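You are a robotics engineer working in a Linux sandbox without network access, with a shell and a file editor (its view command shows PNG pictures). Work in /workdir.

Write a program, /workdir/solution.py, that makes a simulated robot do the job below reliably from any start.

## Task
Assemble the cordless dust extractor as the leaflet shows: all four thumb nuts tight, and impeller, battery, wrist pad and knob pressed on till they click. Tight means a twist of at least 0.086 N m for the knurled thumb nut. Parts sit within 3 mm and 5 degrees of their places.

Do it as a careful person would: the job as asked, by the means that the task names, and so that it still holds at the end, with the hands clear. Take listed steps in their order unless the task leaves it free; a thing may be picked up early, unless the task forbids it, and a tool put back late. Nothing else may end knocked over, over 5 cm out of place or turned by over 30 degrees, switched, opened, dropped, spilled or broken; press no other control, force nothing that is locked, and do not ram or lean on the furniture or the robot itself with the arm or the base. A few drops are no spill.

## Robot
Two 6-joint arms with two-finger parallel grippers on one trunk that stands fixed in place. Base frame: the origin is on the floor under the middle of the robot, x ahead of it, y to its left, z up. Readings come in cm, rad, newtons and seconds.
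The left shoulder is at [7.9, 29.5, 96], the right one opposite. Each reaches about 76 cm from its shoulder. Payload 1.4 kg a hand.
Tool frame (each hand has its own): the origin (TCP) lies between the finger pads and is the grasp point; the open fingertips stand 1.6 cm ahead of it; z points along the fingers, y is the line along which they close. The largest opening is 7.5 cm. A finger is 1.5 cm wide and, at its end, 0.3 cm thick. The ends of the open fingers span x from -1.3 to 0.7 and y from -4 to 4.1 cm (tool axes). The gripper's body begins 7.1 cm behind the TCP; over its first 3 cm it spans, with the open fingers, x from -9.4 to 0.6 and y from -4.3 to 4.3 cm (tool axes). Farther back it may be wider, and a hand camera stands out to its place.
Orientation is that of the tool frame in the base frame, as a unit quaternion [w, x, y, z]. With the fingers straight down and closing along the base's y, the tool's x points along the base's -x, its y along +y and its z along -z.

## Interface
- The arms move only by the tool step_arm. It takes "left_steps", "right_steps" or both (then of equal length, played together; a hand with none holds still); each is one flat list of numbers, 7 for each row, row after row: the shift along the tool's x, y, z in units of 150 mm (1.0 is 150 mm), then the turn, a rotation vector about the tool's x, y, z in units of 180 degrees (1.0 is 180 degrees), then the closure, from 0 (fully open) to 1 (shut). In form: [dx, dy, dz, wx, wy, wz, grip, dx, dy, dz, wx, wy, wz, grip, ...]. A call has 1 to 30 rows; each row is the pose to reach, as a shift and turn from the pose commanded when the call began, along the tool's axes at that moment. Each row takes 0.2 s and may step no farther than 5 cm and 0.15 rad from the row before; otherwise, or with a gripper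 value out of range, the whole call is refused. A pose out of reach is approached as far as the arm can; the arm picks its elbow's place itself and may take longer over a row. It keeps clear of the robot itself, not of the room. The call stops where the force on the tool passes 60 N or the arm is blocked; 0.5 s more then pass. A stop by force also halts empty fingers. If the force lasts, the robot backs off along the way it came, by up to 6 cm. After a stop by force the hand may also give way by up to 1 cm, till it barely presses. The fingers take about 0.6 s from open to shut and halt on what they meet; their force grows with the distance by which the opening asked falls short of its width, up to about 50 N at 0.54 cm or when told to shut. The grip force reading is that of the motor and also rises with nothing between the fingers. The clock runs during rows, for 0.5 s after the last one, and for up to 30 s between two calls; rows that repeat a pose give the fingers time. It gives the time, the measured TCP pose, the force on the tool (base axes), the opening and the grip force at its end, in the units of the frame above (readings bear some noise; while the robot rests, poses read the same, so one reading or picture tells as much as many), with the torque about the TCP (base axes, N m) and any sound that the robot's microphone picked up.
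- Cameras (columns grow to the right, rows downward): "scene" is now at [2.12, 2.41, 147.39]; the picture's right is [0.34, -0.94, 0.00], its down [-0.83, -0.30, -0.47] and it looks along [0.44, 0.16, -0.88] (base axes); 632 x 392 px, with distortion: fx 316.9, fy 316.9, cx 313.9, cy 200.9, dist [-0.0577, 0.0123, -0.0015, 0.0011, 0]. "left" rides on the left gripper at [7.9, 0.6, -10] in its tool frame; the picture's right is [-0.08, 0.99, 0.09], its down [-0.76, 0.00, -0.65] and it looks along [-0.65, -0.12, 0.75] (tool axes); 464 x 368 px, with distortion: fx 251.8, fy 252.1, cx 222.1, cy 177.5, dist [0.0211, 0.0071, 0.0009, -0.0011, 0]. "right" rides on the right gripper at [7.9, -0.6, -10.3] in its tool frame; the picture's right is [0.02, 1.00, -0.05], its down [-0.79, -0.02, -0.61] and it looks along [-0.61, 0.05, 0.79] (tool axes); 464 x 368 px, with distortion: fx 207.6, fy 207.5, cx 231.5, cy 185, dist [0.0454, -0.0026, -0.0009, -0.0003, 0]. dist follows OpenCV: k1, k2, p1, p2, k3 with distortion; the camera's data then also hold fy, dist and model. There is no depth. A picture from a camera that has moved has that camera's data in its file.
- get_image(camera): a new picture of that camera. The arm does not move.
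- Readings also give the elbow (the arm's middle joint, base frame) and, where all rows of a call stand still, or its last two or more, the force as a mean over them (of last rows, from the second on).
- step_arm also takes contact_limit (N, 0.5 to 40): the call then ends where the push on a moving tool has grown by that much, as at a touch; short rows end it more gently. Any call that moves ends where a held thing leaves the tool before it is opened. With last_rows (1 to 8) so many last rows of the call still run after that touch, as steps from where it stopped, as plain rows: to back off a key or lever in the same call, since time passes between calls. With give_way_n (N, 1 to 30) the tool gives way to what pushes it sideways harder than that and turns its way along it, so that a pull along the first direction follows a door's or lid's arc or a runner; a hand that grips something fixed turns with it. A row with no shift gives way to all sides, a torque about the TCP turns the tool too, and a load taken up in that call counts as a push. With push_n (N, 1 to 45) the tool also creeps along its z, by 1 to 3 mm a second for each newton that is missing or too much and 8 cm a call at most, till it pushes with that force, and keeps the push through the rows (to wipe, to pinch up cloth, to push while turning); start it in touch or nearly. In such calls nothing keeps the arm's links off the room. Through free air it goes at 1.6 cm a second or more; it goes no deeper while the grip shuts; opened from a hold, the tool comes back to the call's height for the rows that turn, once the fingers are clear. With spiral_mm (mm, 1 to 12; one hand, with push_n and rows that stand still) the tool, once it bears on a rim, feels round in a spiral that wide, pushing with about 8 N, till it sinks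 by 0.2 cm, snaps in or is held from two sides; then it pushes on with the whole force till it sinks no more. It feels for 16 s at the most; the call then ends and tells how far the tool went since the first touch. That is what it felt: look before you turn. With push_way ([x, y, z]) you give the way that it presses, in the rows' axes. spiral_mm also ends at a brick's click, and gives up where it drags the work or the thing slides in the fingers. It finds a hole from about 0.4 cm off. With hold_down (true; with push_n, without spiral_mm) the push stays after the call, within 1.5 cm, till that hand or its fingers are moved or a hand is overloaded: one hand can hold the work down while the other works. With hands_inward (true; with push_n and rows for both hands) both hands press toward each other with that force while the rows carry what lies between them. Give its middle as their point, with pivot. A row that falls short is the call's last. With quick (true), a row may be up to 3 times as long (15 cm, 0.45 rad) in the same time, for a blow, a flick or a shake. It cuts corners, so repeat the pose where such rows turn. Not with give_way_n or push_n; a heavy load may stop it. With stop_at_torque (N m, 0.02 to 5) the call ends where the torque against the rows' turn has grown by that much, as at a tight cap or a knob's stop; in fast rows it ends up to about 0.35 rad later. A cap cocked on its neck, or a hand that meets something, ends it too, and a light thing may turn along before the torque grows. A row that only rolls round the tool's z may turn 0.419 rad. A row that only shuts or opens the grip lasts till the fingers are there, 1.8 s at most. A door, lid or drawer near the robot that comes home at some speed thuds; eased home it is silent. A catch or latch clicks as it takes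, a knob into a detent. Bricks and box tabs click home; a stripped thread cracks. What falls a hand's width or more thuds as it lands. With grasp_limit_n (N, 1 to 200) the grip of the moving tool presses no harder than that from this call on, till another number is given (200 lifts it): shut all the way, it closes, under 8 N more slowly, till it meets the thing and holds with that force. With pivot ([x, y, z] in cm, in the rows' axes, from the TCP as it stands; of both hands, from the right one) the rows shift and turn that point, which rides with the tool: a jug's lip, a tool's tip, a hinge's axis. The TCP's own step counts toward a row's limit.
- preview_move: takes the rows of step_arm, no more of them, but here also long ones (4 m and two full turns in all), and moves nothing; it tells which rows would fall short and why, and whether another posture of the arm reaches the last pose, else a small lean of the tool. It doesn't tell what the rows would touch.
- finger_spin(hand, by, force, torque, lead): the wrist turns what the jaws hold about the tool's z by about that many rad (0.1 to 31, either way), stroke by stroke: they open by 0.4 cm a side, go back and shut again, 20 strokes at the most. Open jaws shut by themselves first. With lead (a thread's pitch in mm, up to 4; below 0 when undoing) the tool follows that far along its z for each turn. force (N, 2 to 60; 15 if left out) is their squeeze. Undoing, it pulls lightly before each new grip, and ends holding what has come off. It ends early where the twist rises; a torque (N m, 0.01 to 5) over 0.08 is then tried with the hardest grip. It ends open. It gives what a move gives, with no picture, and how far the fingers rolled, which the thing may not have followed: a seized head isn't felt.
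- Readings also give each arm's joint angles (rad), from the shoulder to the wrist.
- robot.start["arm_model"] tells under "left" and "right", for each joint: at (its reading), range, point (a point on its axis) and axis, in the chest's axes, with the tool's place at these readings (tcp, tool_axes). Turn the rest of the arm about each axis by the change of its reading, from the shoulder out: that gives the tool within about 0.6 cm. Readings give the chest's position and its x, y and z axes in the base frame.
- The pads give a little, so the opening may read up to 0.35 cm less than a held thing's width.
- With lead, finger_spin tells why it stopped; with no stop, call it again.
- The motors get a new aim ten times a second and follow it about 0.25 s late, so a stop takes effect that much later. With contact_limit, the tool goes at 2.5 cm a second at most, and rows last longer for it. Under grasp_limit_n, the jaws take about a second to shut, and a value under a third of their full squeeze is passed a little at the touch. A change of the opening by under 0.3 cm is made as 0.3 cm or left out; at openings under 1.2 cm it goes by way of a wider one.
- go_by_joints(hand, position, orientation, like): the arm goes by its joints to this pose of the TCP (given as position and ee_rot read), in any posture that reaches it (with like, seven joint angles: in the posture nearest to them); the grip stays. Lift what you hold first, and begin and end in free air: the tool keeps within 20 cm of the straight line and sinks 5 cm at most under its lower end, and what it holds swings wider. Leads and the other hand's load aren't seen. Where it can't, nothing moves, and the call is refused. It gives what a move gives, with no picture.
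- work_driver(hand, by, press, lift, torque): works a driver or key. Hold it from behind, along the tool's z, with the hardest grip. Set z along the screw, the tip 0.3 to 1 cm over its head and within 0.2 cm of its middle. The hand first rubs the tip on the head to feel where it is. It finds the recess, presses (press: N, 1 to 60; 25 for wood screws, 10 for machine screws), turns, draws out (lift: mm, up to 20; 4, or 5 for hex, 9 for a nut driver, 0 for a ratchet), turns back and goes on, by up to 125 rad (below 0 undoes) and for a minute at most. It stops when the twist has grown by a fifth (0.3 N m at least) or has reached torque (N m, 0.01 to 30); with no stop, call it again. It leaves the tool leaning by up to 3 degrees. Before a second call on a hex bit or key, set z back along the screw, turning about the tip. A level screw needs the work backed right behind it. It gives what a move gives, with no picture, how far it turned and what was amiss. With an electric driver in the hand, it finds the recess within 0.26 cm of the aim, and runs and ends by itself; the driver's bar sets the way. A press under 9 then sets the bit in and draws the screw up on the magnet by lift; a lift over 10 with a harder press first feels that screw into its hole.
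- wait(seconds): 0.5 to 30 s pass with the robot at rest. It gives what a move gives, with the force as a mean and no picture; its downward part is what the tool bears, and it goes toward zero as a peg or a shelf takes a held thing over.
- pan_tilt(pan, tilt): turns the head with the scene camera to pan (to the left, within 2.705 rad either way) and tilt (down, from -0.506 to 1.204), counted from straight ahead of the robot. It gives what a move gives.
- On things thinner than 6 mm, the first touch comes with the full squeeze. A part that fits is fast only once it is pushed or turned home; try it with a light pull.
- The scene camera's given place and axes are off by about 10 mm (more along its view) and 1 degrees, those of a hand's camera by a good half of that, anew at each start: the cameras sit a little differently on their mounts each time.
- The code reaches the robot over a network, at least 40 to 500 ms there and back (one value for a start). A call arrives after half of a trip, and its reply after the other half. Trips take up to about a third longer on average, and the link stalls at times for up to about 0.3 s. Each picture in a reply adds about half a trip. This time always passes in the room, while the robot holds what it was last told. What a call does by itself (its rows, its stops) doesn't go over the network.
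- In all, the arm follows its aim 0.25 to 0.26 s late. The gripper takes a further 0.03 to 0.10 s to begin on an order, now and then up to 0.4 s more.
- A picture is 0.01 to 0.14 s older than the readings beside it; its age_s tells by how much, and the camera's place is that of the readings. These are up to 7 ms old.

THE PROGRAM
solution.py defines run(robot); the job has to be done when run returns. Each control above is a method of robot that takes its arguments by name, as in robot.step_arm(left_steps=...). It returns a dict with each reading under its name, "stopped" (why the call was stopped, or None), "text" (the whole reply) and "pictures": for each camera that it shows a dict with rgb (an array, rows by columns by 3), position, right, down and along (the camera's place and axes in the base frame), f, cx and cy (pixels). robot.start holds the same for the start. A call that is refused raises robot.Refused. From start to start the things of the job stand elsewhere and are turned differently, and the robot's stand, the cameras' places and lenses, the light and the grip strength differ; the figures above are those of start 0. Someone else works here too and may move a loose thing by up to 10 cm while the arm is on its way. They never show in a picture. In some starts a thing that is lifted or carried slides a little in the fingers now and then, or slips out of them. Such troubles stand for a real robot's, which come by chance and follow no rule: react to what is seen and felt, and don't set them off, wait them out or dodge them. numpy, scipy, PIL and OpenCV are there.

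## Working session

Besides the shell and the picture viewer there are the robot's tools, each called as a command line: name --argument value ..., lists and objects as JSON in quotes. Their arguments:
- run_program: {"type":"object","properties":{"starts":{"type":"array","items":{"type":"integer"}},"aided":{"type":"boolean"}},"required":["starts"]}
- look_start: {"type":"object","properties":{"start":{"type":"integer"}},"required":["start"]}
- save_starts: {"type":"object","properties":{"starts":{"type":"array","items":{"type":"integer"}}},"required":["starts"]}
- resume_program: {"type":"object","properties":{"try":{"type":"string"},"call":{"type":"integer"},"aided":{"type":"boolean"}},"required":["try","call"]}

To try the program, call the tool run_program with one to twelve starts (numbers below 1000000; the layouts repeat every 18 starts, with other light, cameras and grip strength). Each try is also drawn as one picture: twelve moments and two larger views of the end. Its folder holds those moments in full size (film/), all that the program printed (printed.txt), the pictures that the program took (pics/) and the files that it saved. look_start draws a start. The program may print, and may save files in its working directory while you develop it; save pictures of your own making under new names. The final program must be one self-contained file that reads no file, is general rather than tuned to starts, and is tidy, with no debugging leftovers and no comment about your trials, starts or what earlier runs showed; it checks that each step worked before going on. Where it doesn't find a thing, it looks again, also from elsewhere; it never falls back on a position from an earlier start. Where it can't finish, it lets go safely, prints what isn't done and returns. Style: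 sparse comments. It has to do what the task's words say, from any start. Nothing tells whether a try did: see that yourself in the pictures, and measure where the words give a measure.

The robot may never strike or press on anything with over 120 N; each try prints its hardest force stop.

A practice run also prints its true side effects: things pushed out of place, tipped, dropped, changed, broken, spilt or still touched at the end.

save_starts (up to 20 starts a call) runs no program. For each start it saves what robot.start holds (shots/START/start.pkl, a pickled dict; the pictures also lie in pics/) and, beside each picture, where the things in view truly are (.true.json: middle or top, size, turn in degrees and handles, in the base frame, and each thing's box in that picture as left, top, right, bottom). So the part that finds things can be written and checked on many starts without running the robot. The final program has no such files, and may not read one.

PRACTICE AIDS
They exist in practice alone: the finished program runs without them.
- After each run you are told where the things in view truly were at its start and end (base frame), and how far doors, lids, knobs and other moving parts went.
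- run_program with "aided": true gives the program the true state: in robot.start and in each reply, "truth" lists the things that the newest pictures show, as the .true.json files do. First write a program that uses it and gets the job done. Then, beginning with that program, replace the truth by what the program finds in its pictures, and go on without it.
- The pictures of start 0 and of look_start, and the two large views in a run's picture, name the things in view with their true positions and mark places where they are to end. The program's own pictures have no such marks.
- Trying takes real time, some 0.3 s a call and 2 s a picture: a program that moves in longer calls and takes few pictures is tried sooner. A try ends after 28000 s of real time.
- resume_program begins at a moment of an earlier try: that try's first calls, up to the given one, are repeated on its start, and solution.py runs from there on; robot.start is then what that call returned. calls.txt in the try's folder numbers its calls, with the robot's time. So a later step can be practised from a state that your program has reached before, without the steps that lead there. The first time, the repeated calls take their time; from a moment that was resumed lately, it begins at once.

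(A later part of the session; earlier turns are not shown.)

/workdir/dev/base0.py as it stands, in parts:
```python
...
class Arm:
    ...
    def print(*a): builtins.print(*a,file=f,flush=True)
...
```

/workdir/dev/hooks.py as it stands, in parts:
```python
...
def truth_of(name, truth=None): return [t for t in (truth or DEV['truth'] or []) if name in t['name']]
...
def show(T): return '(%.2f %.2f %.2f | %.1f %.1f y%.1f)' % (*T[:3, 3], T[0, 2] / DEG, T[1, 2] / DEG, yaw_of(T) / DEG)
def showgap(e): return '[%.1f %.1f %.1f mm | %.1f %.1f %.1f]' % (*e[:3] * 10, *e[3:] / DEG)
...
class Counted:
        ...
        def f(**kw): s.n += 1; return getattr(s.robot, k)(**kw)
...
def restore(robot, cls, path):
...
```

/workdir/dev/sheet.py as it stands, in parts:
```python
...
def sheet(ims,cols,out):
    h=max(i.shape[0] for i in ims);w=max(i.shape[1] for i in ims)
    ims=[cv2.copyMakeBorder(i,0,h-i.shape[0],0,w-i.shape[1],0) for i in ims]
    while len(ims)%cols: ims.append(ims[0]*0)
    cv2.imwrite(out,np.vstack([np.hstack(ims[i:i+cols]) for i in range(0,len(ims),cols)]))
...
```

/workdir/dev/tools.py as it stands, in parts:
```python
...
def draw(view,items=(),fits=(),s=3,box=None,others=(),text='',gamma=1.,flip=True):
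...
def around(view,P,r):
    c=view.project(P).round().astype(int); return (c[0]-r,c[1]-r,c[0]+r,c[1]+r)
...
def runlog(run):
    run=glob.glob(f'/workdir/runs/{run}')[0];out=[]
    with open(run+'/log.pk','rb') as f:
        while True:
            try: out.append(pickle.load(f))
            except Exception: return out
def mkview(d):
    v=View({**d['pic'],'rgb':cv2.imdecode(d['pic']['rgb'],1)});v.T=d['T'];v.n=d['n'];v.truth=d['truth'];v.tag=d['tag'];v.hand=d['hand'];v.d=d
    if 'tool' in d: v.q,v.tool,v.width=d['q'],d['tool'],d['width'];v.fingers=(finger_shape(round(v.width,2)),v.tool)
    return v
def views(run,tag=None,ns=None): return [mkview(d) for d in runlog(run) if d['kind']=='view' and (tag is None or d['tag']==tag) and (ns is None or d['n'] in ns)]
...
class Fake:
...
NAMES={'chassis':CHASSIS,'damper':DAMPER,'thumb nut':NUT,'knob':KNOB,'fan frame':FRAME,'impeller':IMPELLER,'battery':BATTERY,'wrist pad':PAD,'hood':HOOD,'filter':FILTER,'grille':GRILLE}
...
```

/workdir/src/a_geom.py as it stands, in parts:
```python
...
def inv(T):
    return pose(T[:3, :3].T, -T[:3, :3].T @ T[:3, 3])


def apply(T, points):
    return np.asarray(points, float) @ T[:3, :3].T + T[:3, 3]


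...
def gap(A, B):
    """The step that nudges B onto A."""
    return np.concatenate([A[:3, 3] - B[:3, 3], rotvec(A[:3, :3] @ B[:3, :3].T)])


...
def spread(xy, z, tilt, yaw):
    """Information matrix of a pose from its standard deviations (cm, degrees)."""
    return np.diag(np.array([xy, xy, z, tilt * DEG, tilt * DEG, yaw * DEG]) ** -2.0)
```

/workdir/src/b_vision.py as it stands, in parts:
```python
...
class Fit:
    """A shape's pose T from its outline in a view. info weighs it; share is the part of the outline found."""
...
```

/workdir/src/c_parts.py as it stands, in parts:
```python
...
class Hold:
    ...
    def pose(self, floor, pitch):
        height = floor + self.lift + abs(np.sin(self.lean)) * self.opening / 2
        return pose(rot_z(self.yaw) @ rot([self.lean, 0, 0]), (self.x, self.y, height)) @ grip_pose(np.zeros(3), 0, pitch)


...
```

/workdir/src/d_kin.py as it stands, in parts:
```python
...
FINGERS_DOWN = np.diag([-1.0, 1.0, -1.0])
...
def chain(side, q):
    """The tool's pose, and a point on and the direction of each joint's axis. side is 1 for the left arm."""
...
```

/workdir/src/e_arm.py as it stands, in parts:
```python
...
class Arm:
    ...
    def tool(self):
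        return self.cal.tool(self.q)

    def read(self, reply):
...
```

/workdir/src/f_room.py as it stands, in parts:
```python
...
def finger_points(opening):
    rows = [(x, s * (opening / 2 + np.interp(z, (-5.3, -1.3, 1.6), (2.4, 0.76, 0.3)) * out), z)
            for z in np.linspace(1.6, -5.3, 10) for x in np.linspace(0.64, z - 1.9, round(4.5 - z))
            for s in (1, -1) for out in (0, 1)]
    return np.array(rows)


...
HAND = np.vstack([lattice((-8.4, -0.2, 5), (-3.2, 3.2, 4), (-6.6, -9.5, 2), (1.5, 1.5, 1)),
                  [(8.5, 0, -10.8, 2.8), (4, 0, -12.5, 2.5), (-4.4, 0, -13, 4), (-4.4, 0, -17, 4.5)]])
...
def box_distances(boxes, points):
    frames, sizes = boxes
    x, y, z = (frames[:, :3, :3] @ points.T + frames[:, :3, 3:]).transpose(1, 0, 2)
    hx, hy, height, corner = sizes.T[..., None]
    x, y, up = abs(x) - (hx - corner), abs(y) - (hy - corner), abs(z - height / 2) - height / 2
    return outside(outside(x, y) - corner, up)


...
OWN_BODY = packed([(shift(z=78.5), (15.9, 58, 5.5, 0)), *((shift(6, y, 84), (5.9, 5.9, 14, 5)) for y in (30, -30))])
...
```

```bash
cd /workdir && W=140 dev/lg 022_start50 171 335 'PECK|CONFIRM|press'; W=140 dev/lg 022_start43 190 372 'PECK|CONFIRM|press';  W=140 dev/lg 022_start50 171 220 'held|loose|base|gripped|dipped'; grep -h -A12 "PICK wrist" runs/019_*/out.txt >/dev/null; for s in 1 16 4 13; do awk '/STEP 11/,/STEP 12/' runs/019_start$s/out.txt | grep -E "PECK|CONFIRM" | sed 's/  */ /g' | cut -c1-140; done
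```

```text
 171.3 CONFIRM 34 battery (0.96, 163, 0.03, 0.5) TRUE(-1.0 0.7 0 y180 t0)
 211.8 PECK [0. 0.] height 1.2 [0.3 -0.7 12.0 | -0.1 -0.1 -0.0] TRUE(-1.9 0.9 11.0 y179 t0)
 224.3 PECK [0. 0.] height 1.22 [0.7 0 12.2 | 0 -0.3 -0.4] TRUE(-1.8 1.9 11.0 y179 t0)
 233.6 PECK [0.1 0. ] height 2.03 [3.4 2.2 20.3 | 0.3 -1.5 -0.3] TRUE(-4.4 4.4 19.0 y179 t2)
 244.1 PECK [-0.1 0. ] height 1.21 [0.1 0.1 12.1 | 0.2 -0.2 -0.1] TRUE(-1.0 0.7 11.0 y179 t1)
 263.5 PECK [0. 0.1] height 1.15 [-0.2 0.7 11.5 | 0.1 -0.1 -0.3] TRUE(-2.1 -0.1 11.0 y179 t0)
 277.6 PECK [ 0. -0.1] height 1.16 [1.1 1.7 11.6 | 0.7 -0.4 0.0] TRUE(-2.6 3.0 11.0 y179 t0)
 310.6 PECK [0.2 0. ] height 2.03 [2.4 2.0 20.3 | 0.5 -1.1 -0.1] TRUE(-5.5 3.5 19.0 y179 t1)
 329.6 PECK [-0.2 0. ] height 1.22 [1.3 -0.7 12.2 | -0.1 -0.5 -0.4] TRUE(0.2 1.5 11.0 y179 t0)
 190.5 CONFIRM 29 battery (0.8, 135, 0.07, 0.7) TRUE(-0.7 0.5 0 y0 t1)
 235.9 PECK [0. 0.] height 0.95 [-0.8 -0.5 9.5 | 0 0.1 -0.1] TRUE(0.3 0.6 11.0 y179 t0)
 251.8 PECK [0. 0.] height 1.0 [0.7 0.5 10.0 | 0.1 -0.3 -0.0] TRUE(1.4 -0.3 11.0 y180 t1)
 266.3 PECK [0.1 0. ] height 0.99 [-1.2 -0.1 9.9 | 0.1 0 -0.1] TRUE(1.3 0.7 11.0 y179 t0)
 294.6 PECK [-0.1 0. ] height 0.91 [1.4 -0.2 9.1 | 0.3 0.1 -0.8] TRUE(0.5 -1.4 11.0 y179 t0)
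 309.6 PECK [0. 0.1] height 1.07 [3.5 0.5 10.7 | 0.2 -0.6 -0.3] TRUE(1.6 -2.3 11.0 y180 t1)
 315.5 PECK [ 0. -0.1] height 0.93 [0.1 -0.2 9.3 | 0 -0.2 -0.1] TRUE(1.6 -2.3 11.0 y180 t1)
 339.2 PECK [0.2 0. ] height 1.93 [3.8 1.3 19.3 | 0.3 -1.0 -0.0] TRUE(3.7 -3.1 19.0 y180 t1)
 358.9 PECK [-0.2 0. ] height 0.06 [-0.1 0.2 0.6 | 0 0.1 -0.3] TRUE(-0.6 -0.5 1.0 y179 t0)
 361.9 press 6 0.16 [-6.1, -1.1, 8.1]
 363.5 press 12 -0.05 [-0.6, -0.3, 15.1]
 365.1 press 18 -0.38 [3.4, 0.1, 21.3]
 366.8 press 24 -0.69 [2.6, 0.3, 25.2]
 171.3 base 34 0.97 356 [0.4 -1.3 -0.4 | -0.1 -0.1 0.0]
 181.0 loose 35 wrist pad (0.9, 201, '[-1.5 0.7 2.7 | -0.5 0.4 -0.4]')
 187.7 loose 36 wrist pad (0.82, 178, '[-0.2 -2.1 2.5 | -1.0 -0.1 -0.1]')
 189.8 dipped [0.4 -0.8 -0.6 | -0.3 0.2 -0.3]
 191.8 gripped 5.04 29.3 [0.0 0 0.0 | 0 0 0.0]
 198.2 held 37 wrist pad 0.87 166 [2.4 0.1 -2.2 | -0.2 1.4 0.1]
 198.2 base 37 0.94 203 [-1.1 1.2 -0.5 | -0.1 0 -0.3]
 204.6 held 38 wrist pad 0.88 170 [0.2 -0.2 -0.5 | 0.2 0 0.0]
 204.6 base 38 0.91 193 [0.8 0.7 -0.1 | 0 -0.1 -0.1]
 208.3 held 39 wrist pad 0.87 168 [0.0 0 -0.1 | 0.2 0 -0.1]
 208.3 base 39 0.92 192 [0.0 0 -0.3 | 0 -0.1 0.0]
 213.7 held 41 wrist pad 0.88 168 [-0.1 0 0 | 0.1 0 0.1]
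 213.7 base 41 0.92 195 [0.4 -0.3 0 | 0 -0.1 -0.0]
2059.8 PECK [0. 0.] height -0.03 [0.0 1.1 -0.3 mm | 0.4 -0.0 0.1] TRUE(-0.8 0.4 -0.0 mm y180 t0)
2062.8 CONFIRM 206 wrist pad (0.92, 159, 0.0, 0.2) TRUE(-0.8 0.4 -0.0 mm y180 t0)
2509.7 PECK [0. 0.] height -0.01 [-0.4 -1.0 -0.1 mm | -0.1 -0.0 0.1] TRUE(1.3 -0.5 0.0 mm y0 t0)
2514.0 CONFIRM 228 wrist pad (0.95, 163, 0.01, 0.3) TRUE(1.3 -0.5 0.0 mm y0 t0)
1996.4 PECK [0. 0.] height 0.14 [-0.5 -1.2 1.4 mm | -0.1 0.1 -0.0] TRUE(0.1 -0.8 1.0 mm y180 t0)
2011.3 CONFIRM 193 wrist pad (0.99, 175, 0.01, 0.1) TRUE(0.1 -0.8 0.0 mm y180 t0)
```

```bash
cd /workdir && grep -E "held|PECK" runs/022_start43/out.txt | awk '$1>225 && $1<240' | cut -c1-100; W=130 dev/lg 022_start50 830 1070 'PECK|CONFIRM|askew'; W=130 dev/lg 022_start43 527 680 'PECK|CONFIRM|askew'; W=130 dev/lg 022_start50 850 870 'held|base';  dev/multi 022 50:36,39 43:36 size=560 cols=3
```

```text
 226.3   held 34 wrist pad 0.9 159 [-0.1 -0.0 0.1 mm | 0.1 -0.1 0.0]
 232.5   held 35 wrist pad 0.92 164 [0.0 0.1 -0.0 mm | -0.2 0.1 -0.1]
 235.9 PECK [0. 0.] height 0.95 [-0.8 -0.5 9.5 mm | -0.0 0.1 -0.1] TRUE(0.3 0.6 11.0 mm y179 t0)
 237.6   held 37 wrist pad 0.9 160 [0.1 -0.1 -0.1 mm | 0.1 0.2 0.2]
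 239.5   held 38 wrist pad 0.89 158 [-0.0 0.1 -0.1 mm | -0.2 -0.1 -0.0]
 830.7 CONFIRM 157 filter (0.97, 254, 0.08, 0.4) TRUE(0.6 0.3 0 y0 t0)
 883.1 PECK [0. 0.] height 0.47 [1.0 -0.5 4.7 | 0.1 -0.1 -0.2] TRUE(0.6 0.3 5.0 y179 t0)
 890.0 PECK [0. 0.] height 0.44 [0.1 -0.8 4.4 | -0.2 0.1 -0.2] TRUE(0.6 0.3 4.0 y179 t0)
 908.7 PECK [0.1 0. ] height 0.44 [-0.8 0 4.4 | -0.1 0.2 0.1] TRUE(-0.4 0.5 4.0 y179 t0)
 922.8 PECK [-0.1 0. ] height 0.53 [0.6 0.1 5.3 | 0.2 -0.1 0.5] TRUE(0.4 -0.7 5.0 y180 t0)
 933.6 PECK [0. 0.1] height 0.52 [-0.8 -0.1 5.2 | 0.1 0 0.0] TRUE(-0.8 -1.5 5.0 y179 t0)
 951.0 PECK [ 0. -0.1] height 0.52 [-0.2 -0.1 5.2 | 0 -0.3 -0.0] TRUE(0.6 0.3 5.0 y179 t0)
 965.8 PECK [0.2 0. ] height 0.5 [0.7 -0.5 5.0 | 0 0 0.1] TRUE(-0.1 2.4 5.0 y179 t0)
 982.9 PECK [-0.2 0. ] height 0.54 [-0.4 -0.4 5.4 | -0.1 0 0.1] TRUE(1.2 -1.8 5.0 y179 t0)
1041.7 PECK [0. 0.] height 0.57 [0.0 -1.0 5.7 | -0.2 0.3 0.1] TRUE(0.6 0.3 5.0 y180 t0)
1050.7 PECK [0. 0.] height 0.27 [0.3 -0.2 2.7 | -0.3 0.2 0.0] TRUE(-0.2 1.5 -1.0 y180 t3)
1053.6 CONFIRM 201 grille (0.9, 329, 0.38, 2.8) TRUE(-0.2 1.5 -1.0 y180 t3)
1061.4 CONFIRM 202 grille (0.9, 302, 0.33, 3.7) TRUE(-0.2 1.5 -1.0 y180 t3)
1061.4 CONFIRM 203 grille (0.89, 296, 0.38, 3.5) TRUE(-0.2 1.5 -1.0 y180 t3)
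1061.4 askew ((0.9255952380952381), np.int64(311), '[1.5 -0.6 5.6 | -0.1 -3.3 0.5]')
 527.5 CONFIRM 91 filter (0.97, 261, 0.08, 0.1) TRUE(0.3 0.2 0 y0 t0)
 568.8 PECK [0. 0.] height 0.44 [0.1 -0.9 4.4 | -0.1 -0.3 0.1] TRUE(-1.7 0 5.0 y1 t0)
 581.0 PECK [0. 0.] height 0.18 [-0.9 -0.7 1.8 | -0.1 0.3 0.2] TRUE(-0.8 1.1 -1.0 y1 t3)
 583.7 CONFIRM 102 grille (0.98, 351, 0.39, 3.0) TRUE(-0.8 1.1 -1.0 y1 t3)
 590.2 CONFIRM 103 grille (0.99, 329, 0.32, 2.9) TRUE(-0.8 1.1 -1.0 y1 t3)
 590.2 CONFIRM 104 grille (0.94, 319, 0.42, 2.4) TRUE(-0.8 1.1 -1.0 y1 t3)
 590.2 askew ((0.9831932773109243), np.int64(351), '[-4.3 -1.5 6.6 | 0.1 2.9 0.2]')
 629.2 PECK [0. 0.] height 0.56 [1.1 0.4 5.6 | -0.1 -0.4 -0.0] TRUE(0.4 -0.8 5.0 y0 t0)
 642.9 PECK [0. 0.] height 0.43 [-0.4 0.5 4.3 | 0.4 -0.2 -0.2] TRUE(0.3 0.2 4.0 y0 t1)
 655.2 PECK [0.1 0. ] height 0.44 [-0.3 0.3 4.4 | 0.3 -0.6 -0.2] TRUE(1.3 0.3 4.0 y0 t1)
 672.3 PECK [-0.1 0. ] height -0.05 [0.5 -0.3 -0.5 | 0.3 0 -0.2] TRUE(-0.7 0.1 -1.0 y0 t0)
 675.0 CONFIRM 125 grille (0.95, 329, 0.12, 0.3) TRUE(-0.7 0.1 -1.0 y0 t0)
 857.0 held 161 grille 0.83 257 [-0.2 -0.4 -3.6 | 1.0 -1.1 -0.7]
 857.0 base 161 0.8 178 [-2.0 -0.8 1.0 | 0 0.1 -0.1]
```

View /workdir/v/a.png

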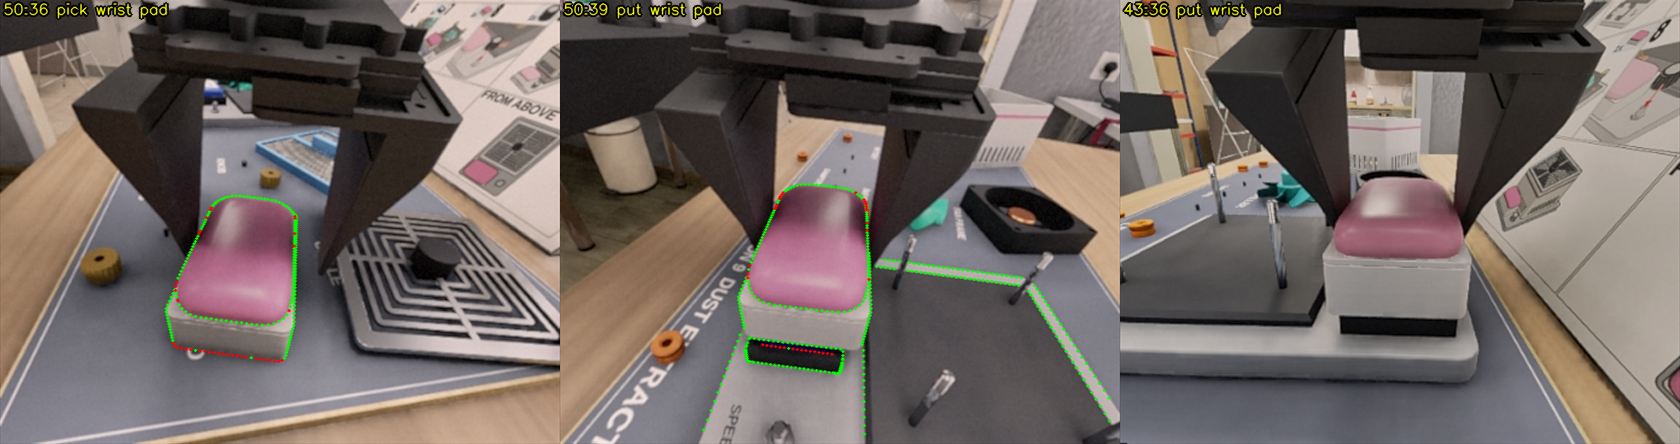

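```bash
cd /workdir && cat > /tmp/t.py <<'EOF'
exec(open('/workdir/dev/tools.py').read())
ims=[]
for run,ns in (('022_start50',(37,39)),('022_start43',(35,))):
    L=runlog(run)
    for n in ns:
        v=[mkview(d) for d in L if d['kind']=='view' and d['n']==n][0]
        d=[d for d in L if d['kind']=='fit' and d['n']==n and d['name']!='chassis'][0]; k=NAMES[d['name']]
        pr=spread(1,.5,4,5)
        g=Fit(v,k.shape,d['T'],pr,[v.fingers],(5,3,2)); print(g.share,showgap(gap(g.T,d['T'])),show(d['T']),np.sqrt(np.diag(np.linalg.inv(g.info/4)))*[10,10,10,57,57,57])
        r=110
        ims.append(draw(v,items=[(k.shape,d['T'])],others=[v.fingers],s=280/r,box=around(v,apply(g.T,(0,0,1.3)),r),text=str(n),gamma=.8))
sheet(ims,3,'/workdir/v/a.png')
EOF
python3 /tmp/t.py
```

```text
0.8507462686567164 [0.1 -0.2 0.5 mm | 0.1 -0.3 -0.0] (40.10 2.05 77.72 | 0.1 1.7 y98.6) [0.27 0.23 0.26 0.29 0.57 0.3 ]
0.8756218905472637 [-0.0 0.0 0.0 mm | 0.0 -0.0 0.0] (40.38 2.86 76.49 | -1.2 -0.9 y98.7) [0.26 0.23 0.24 0.29 0.56 0.3 ]
0.9135135135135135 [-0.0 -0.0 0.0 mm | 0.0 0.1 -0.0] (59.65 -9.72 76.66 | -0.8 -0.3 y-96.1) [0.18 0.27 0.15 0.21 0.37 0.27]
```

View /workdir/v/a.png

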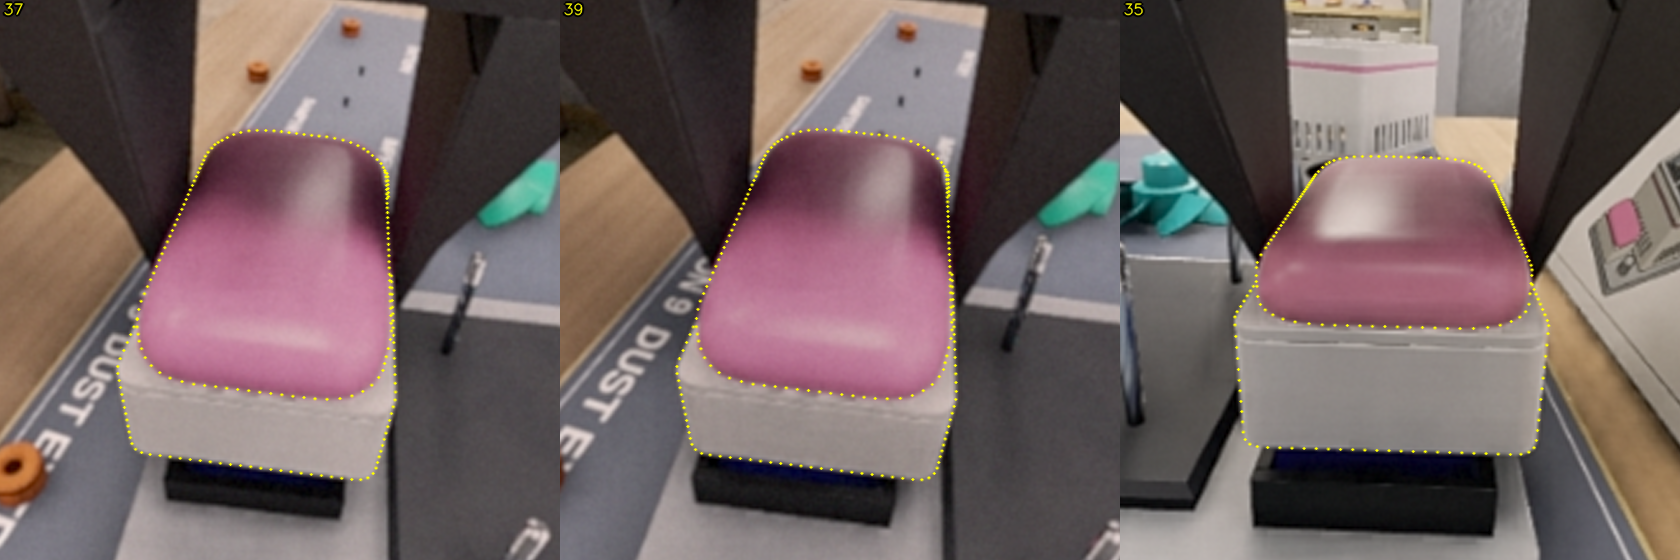

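```bash
cd /workdir && W=330 dev/lg 022_start48 80 150 '!!|PICK|travel'; W=330 dev/lg 022_start44 177 192 '!!|PICK|travel'; W=120 dev/lg 022_start36 326 447 'PECK|CONFIRM|press|!!'; W=150 dev/lg 022_start39 266 420 'PECK|CONFIRM|press|!!'
```

```text
 80.8 travel left (30.35 40.32 89.09 | -17.6 -8.7 y26.3) short 0 ends 6.49 5.39
 83.5 PICK battery left (22.89 30.40 76.60 | -11.8 -0.6 y93.4) pitch 11.94 0.0
 83.5 travel left (22.44 30.37 81.56 | 11.8 0.6 y92.4) short 0 ends 5.07 0.27
 101.4 !! left stopped in row 19 (left hand): the arm was blocked (arm near the robot's body); the commanded pose is now the measured one {}
 106.5 travel left (25.91 47.94 97.65 | 4.7 3.2 y34.4) short 0 ends 3.8 11.17
 111.0 PICK battery right (22.89 30.40 76.60 | -11.8 -0.6 y93.4) pitch 36.63 0.0
 111.0 travel right (22.47 29.71 81.61 | 7.7 33.3 y56.6) short 0 ends 10.86 1.19
 121.6 !! right None {'right hand out of reach, approached as far as the arm can': "row 4 (row 4: the arm would meet the robot's body; short by 2.2 cm and 0.035 rad)"}
 124.5 !! right None {'right hand out of reach, approached as far as the arm can': "row 1 (row 1: the arm would meet the robot's body; short by 0.4 cm and 0 rad)"}
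 129.9 travel right (25.91 -47.94 97.65 | 4.7 -3.2 y-34.4) short 0 ends 1.11 11.01
 138.3 PICK battery left (22.89 30.40 76.60 | -11.8 -0.6 y93.4) pitch 11.94 0.0
 138.3 travel left (22.44 30.37 81.56 | 11.8 0.6 y92.4) short 0 ends 10.97 -0.05
 144.8 !! left None {'left hand out of reach, approached as far as the arm can': "row 18 (row 18: the arm would meet the robot's body; short by 0.8 cm and 0.087 rad)"}
 177.2 PICK wrist pad right (24.14 -36.14 73.76 | -8.6 2.5 y89.5) pitch 11.41 0.0
 177.2 travel right (23.76 -35.93 80.37 | 8.5 -7.5 y8.6) short 0 ends 1.6 1.45
 191.1 !! right None {'right hand out of reach, approached as far as the arm can': "row 4 (row 4: the arm would meet the robot's body; short by 0.5 cm and 0 rad)"}
 326.1 CONFIRM 52 wrist pad (0.95, 167, 0.01, 0.3) TRUE(0.6 -0.3 0 y180 t0)
 372.5 PECK [0. 0.] height 0.81 [-0.6 -0.1 8.1 | 0 -0.1 -0.0] 
 379.1 PECK [0. 0.] height 0.74 [-0.4 -1.2 7.4 | -0.1 0 -0.0] 
 391.6 PECK [0.1 0. ] height -0.02 [-0.4 0.7 -0.2 | 0.3 0.1 -0.0] 
 395.3 press 6 0.11 [-1.4, -1.0, 12.4]
 397.2 press 12 0.01 [-1.8, -1.1, 16.6]
 399.0 press 18 -0.2 [0.4, -0.3, 21.6]
 400.9 press 24 -0.66 [-0.8, 0.0, 26.5]
 402.7 press 30 -0.92 [-0.2, 0.4, 31.2]
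 404.6 press 36 -1.07 [-1.2, 0.3, 36.4]
 425.9 press 10 0.27 [0.0, -0.5, 15.6]
 427.8 press 17 0.07 [-2.9, -2.4, 22.4]
 429.7 press 24 -0.65 [-1.1, -2.1, 27.8]
 431.5 press 31 -0.77 [-1.4, -1.3, 32.1]
 433.3 press 38 -0.95 [-0.1, 0.2, 38.0]
 435.2 press 45 -1.05 [0.4, 2.0, 44.2]
 437.0 press 52 -1.21 [-1.4, 0.2, 49.8]
 444.0 CONFIRM 68 knob (0.97, 78, 0.07, 0.0) 
 266.7 CONFIRM 43 wrist pad (0.93, 156, 0.03, 0.4) TRUE(0.0 0 1.0 y179 t0)
 306.3 PECK [0. 0.] height -0.12 [-2.4 1.1 -1.2 | 0 0.1 0.3] 
 309.3 press 6 -0.12 [-0.6, -0.3, 10.6]
 311.0 press 12 -0.34 [-1.8, -1.9, 17.4]
 312.6 press 18 -0.69 [3.4, 3.5, 21.7]
 314.3 press 24 -1.37 [0.1, 0.3, 27.3]
 315.9 press 30 -1.62 [-3.8, -1.8, 31.3]
 343.8 press 10 0.3 [-3.5, 1.6, 15.4]
 345.4 press 17 0.11 [-5.0, 2.7, 23.2]
 347.0 press 24 -0.67 [-3.5, 1.9, 29.1]
 348.6 press 31 -0.8 [-6.6, 2.7, 35.4]
 350.7 !! left stopped in row 5 (left hand): the arm was blocked (hand on something outside); the commanded pose is now the measured one {}
 350.7 CONFIRM 52 knob (0.94, 60, 0.22, 0.1) 
 375.1 press 10 0.53 [-2.8, 4.0, 17.3]
 376.7 press 17 0.31 [-4.0, 3.8, 23.5]
 378.3 press 24 -0.46 [1.0, 3.5, 28.7]
 379.9 press 31 -0.61 [-6.5, 4.3, 35.3]
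 381.5 press 38 -0.8 [-5.9, 4.2, 41.4]
 383.6 !! left stopped in row 5 (left hand): the arm was blocked (hand on something outside); the commanded pose is now the measured one {}
 383.6 CONFIRM 56 knob (0.79, 41, 0.07, 0.1) TRUE(0.0 0 1.0 y-146 t6)
 408.5 press 10 0.49 [-2.4, 2.2, 18.3]
 410.1 press 17 0 [-5.1, 2.9, 25.5]
 411.7 !! left None {'heard': 'snap'}
 411.7 press 24 -0.61 [-3.9, 2.1, 29.4]
 417.1 CONFIRM 60 knob (0.97, 78, 0.01, 0.1) TRUE(0.0 0 1.0 y-138 t0)
```

```bash
cd /workdir && W=110 dev/lg 022_start39 470 520 'held|line_up|base'; W=130 dev/lg 022_start42 165 190 'held|line_up|travel'; W=130 dev/lg 022_start42 478 489 'held|line_up|travel'; grep -E "loose|held" runs/022_start48/out.txt | cut -c1-90
```

```text
 477.5 held 70 filter 0.94 278 [1.0 0 0.7 | -0.4 0.3 -0.9]
 477.5 base 70 0.94 46 [-2.0 1.9 -0.3 | 0 0 0.1]
 477.5 line_up [7.8 7.0 0 | 1.5 -2.0 -1.3] height 0.75 elbow 1.46
 482.1 held 71 filter 0.96 284 [-0.2 0 0.1 | -0.2 0.2 -0.1]
 482.1 base 71 0.94 45 [0.5 -1.0 -0.1 | 0 0 0.0]
 482.1 line_up [6.5 2.2 0 | -0.2 -0.2 -0.2] height 0.04 elbow 1.51
 488.2 held 72 filter 0.92 273 [0.9 -0.1 -0.7 | 0.2 3.0 -0.3]
 488.2 base 72 0.84 52 [0.2 0.5 0 | 0 0 -0.4]
 488.2 line_up [2.4 1.0 0 | -0.3 -1.8 -1.6] height -0.07 elbow 1.52
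 493.1 held 73 filter 0.97 287 [0 0 0 | 0 0.0 0.0]
 493.1 base 73 0.94 45 [0.1 0.8 -0.1 | 0 0 0.2]
 493.1 line_up [5.4 4.1 0 | -0.1 0 0.2] height 0.15 elbow 1.58
 499.3 held 74 filter 0.95 282 [0.4 0 -0.3 | 0.1 1.2 -0.1]
 499.3 base 74 0.94 48 [-0.1 0 -0.1 | 0 0 -0.3]
 499.3 line_up [3.5 3.3 0 | -0.3 -0.4 -1.1] height 0.06 elbow 1.59
 508.8 held 75 filter 0.94 280 [0.5 -0.3 -0.4 | 0.9 2.0 -0.1]
 508.8 base 75 0.89 42 [0.6 -0.8 0.3 | 0 0.0 -0.0]
 508.8 line_up [4.4 2.5 0 | -0.1 -0.3 -0.5] height 0.08 elbow 1.65
 516.9 held 76 filter 0.85 235 [0.1 0 -0.1 | -0.1 0.1 -0.0]
 516.9 base 76 0.91 83 [-0.5 0.6 0.7 | 0 0.0 0.2]
 516.9 line_up [0.7 0.4 0 | -2.3 2.7 -0.3] height -0.1 elbow 1.72
 172.1 held 32 wrist pad 0.86 155 [-0.1 0.1 0 | -0.1 -0.1 -0.1]
 172.1 line_up [1.7 2.3 0 | -0.4 -0.3 0.7] height 0.73 elbow 0.51
 175.4 held 33 wrist pad 0.86 149 [-0.1 0 0 | 0 -0.1 0.1]
 175.4 line_up [0.8 2.5 0 | 0.2 0.7 0.5] height -0.16 elbow 0.54
 189.3 held 34 wrist pad 0.84 147 [-0.4 -0.3 -0.2 | 0.7 -0.5 -0.1]
 189.3 line_up [5.6 4.2 0 | 0.1 -0.1 -0.6] height 0.39 elbow 0.38
 478.1 line_up [-0.7 -1.3 0 | -0.1 0 -0.1] height 1.16 elbow 1.38
 483.2 travel right (44.16 9.83 89.49 | 28.4 -5.4 y-10.6) short 0 ends 1.74 1.8
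 488.0 held 78 filter 0.89 280 [0.4 0 -0.1 | -0.2 -0.1 0.2]
 488.0 line_up [7.5 7.1 0 | 1.3 -1.3 -1.2] height 1.57 elbow 0.41
```

```bash
cd /workdir && cat > /tmp/t.py <<'EOF'
exec(open('/workdir/dev/tools.py').read())
for run,ts in (('022_start48',(101.4,121.6,144.8)),('022_start44',(191.1,))):
    H=restore(Fake(),Job,run+'/cp_s10'); L=runlog(run)
    for d in L:
        if d['kind']=='reply' and round(d['clock'],1) in ts:
            a=H.arms[d['hand']=='right']; w=d['r'][a.hand+'_grip_width']
            for nm in ('motor','aim'):
                q=d[nm]; told,J,_=chain(a.side,q); F=apply(told,finger_points(round(w,1)))
                e=box_distances(OWN_BODY,apply(told,HAND[:,:3]))-HAND[:,3]; i=np.unravel_index(e.argmin(),e.shape); f=box_distances(OWN_BODY,F)
                print(d['clock'],nm,q.round(2),show(told@pose(FINGERS_DOWN)),'w',w,'own %.1f'%e.min(),int(i[0]),HAND[i[1]],'fing %.1f'%f.min(),F[f.min(0).argmin()].round(1))
            print('   true-read',showgap(gap(a.cal.tool(q),told)),'wrist',J[3].round(0),J[4].round(0),d['r'][a.hand+'_wrist_force'])
for s in (36,39,41,42,43,44,46,50):
    L=open(f'runs/022_start{s}/out.txt').read().split('STEP')
    print(s,[ (x.split()[0],[l.split()[2] for l in x.split('\n') if ' press ' in l][-1:],x.count('snap')) for x in L[1:4]])
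for v in views('022_start36'):
    if v.n>56 and truth_of('knob',v.truth): print(v.n,[(t['centre'],t['foot_top_z'],t['tilt'],t['yaw']) for t in truth_of('knob',v.truth)+truth_of('chassis',v.truth)])
EOF
python3 /tmp/t.py | cut -c1-200; dev/multi 022 36:58,64,68 44:50 size=380 r=60
```

```text
101.4 motor [ 0.25 -0.31  2.88  0.39  1.61 -1.18] (21.95 30.82 80.19 | -11.3 0.4 y-81.6) w 5.12 own 1.1 0 [-0.2 -3.2 -6.6  1.5] fing 0.4 [16.  30.8 84.4]
101.4 aim [ 0.28 -0.35  2.91  0.34  1.63 -1.24] (22.49 30.61 80.16 | -14.1 0.4 y-86.8) w 5.12 own 1.1 0 [-0.2 -3.2 -6.6  1.5] fing 0.5 [16.4 31.  84.1]
   true-read [2.6 -1.7 16.1 mm | 1.8 0.6 -1.1] wrist [ 17.  27. 104.] [19. 26. 96.] [-2.5, 1.2, 0.2]
121.6 motor [ 1.32  1.16  0.74  0.61  1.5  -0.35] (22.08 30.14 82.53 | -4.9 -33.8 y96.5) w 5.14 own 2.7 0 [-0.2  3.2 -6.6  1.5] fing 1.7 [17.2 26.7 85.1]
121.6 aim [ 1.32  1.19  0.83  0.52  1.52 -0.37] (21.83 29.38 78.43 | -5.1 -32.1 y97.8) w 5.14 own 0.4 0 [-2.25  3.2  -6.6   1.5 ] fing -0.0 [15.9 29.  84. ]
   true-read [-2.1 1.1 14.4 mm | 0.4 -1.9 0.5] wrist [ 19.  20. 101.] [20. 24. 95.] [-3.5, -11.0, 0.5]
144.8 motor [ 0.2  -0.31  2.83  0.4   1.61 -1.16] (23.11 31.19 81.01 | -12.8 0.5 y-77.7) w 5.12 own 2.4 0 [-0.2 -3.2 -6.6  1.5] fing 1.6 [17.1 30.8 85.1]
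144.8 aim [ 0.28 -0.35  2.91  0.34  1.63 -1.24] (22.51 30.60 80.18 | -14.2 0.5 y-86.8) w 5.12 own 1.1 0 [-0.2 -3.2 -6.6  1.5] fing 0.5 [16.4 31.  84.1]
   true-read [2.6 -1.7 16.1 mm | 1.8 0.6 -1.1] wrist [ 17.  27. 104.] [19. 26. 96.] [3.0, 0.3, -0.1]
191.1 motor [-0.46 -0.09  2.79  0.25  1.61  1.07] (23.55 -35.03 78.51 | -8.7 6.7 y-87.4) w 6.49 own 2.0 0 [-0.2 -3.2 -6.6  1.5] fing 1.2 [ 17.1 -34.1  82.8]
191.1 aim [-0.46 -0.04  2.82  0.18  1.62  1.05] (23.06 -35.28 77.41 | -8.1 7.5 y-87.1) w 6.49 own 1.6 0 [-0.2 -3.2 -6.6  1.5] fing 0.8 [ 16.7 -34.3  81.8]
   true-read [2.6 -10.3 -12.0 mm | 0.6 -2.7 -2.7] wrist [ 20. -37. 102.] [ 21. -37.  94.] [0.5, 0.1, 2.3]
36 [('10', ['24'], 1), ('11', ['36'], 1), ('12', ['52'], 0)]
39 [('10', ['30'], 1), ('11', ['36'], 1), ('12', ['24'], 1)]
41 [('10', ['30'], 1), ('11', ['24'], 1), ('12', ['24'], 1)]
42 [('10', ['18'], 1), ('11', ['18'], 1), ('12', ['18'], 1)]
43 [('10', ['30'], 1), ('11', ['24'], 1), ('12', ['6'], 1)]
44 [('10', ['24'], 1), ('11', ['6'], 1), ('12', ['36'], 1)]
46 [('10', ['24'], 1), ('11', ['36'], 1), ('12', [], 1)]
50 [('10', ['6'], 1), ('11', ['6'], 1), ('12', ['36'], 1)]
78 [([41.5, 0.4, 77.5], [76.7, 78.2], 0, -47.0), ([46.6, 6.2, 78.0], [75.0, 80.9], 0, -78.0)]
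79 [([41.5, 0.4, 77.5], [76.7, 78.2], 0, -47.0), ([46.6, 6.2, 78.0], [75.0, 80.9], 0, -78.0)]
80 [([41.5, 0.4, 77.5], [76.7, 78.2], 0, -49.0), ([46.6, 6.2, 78.0], [75.0, 80.9], 0, -78.0)]
```

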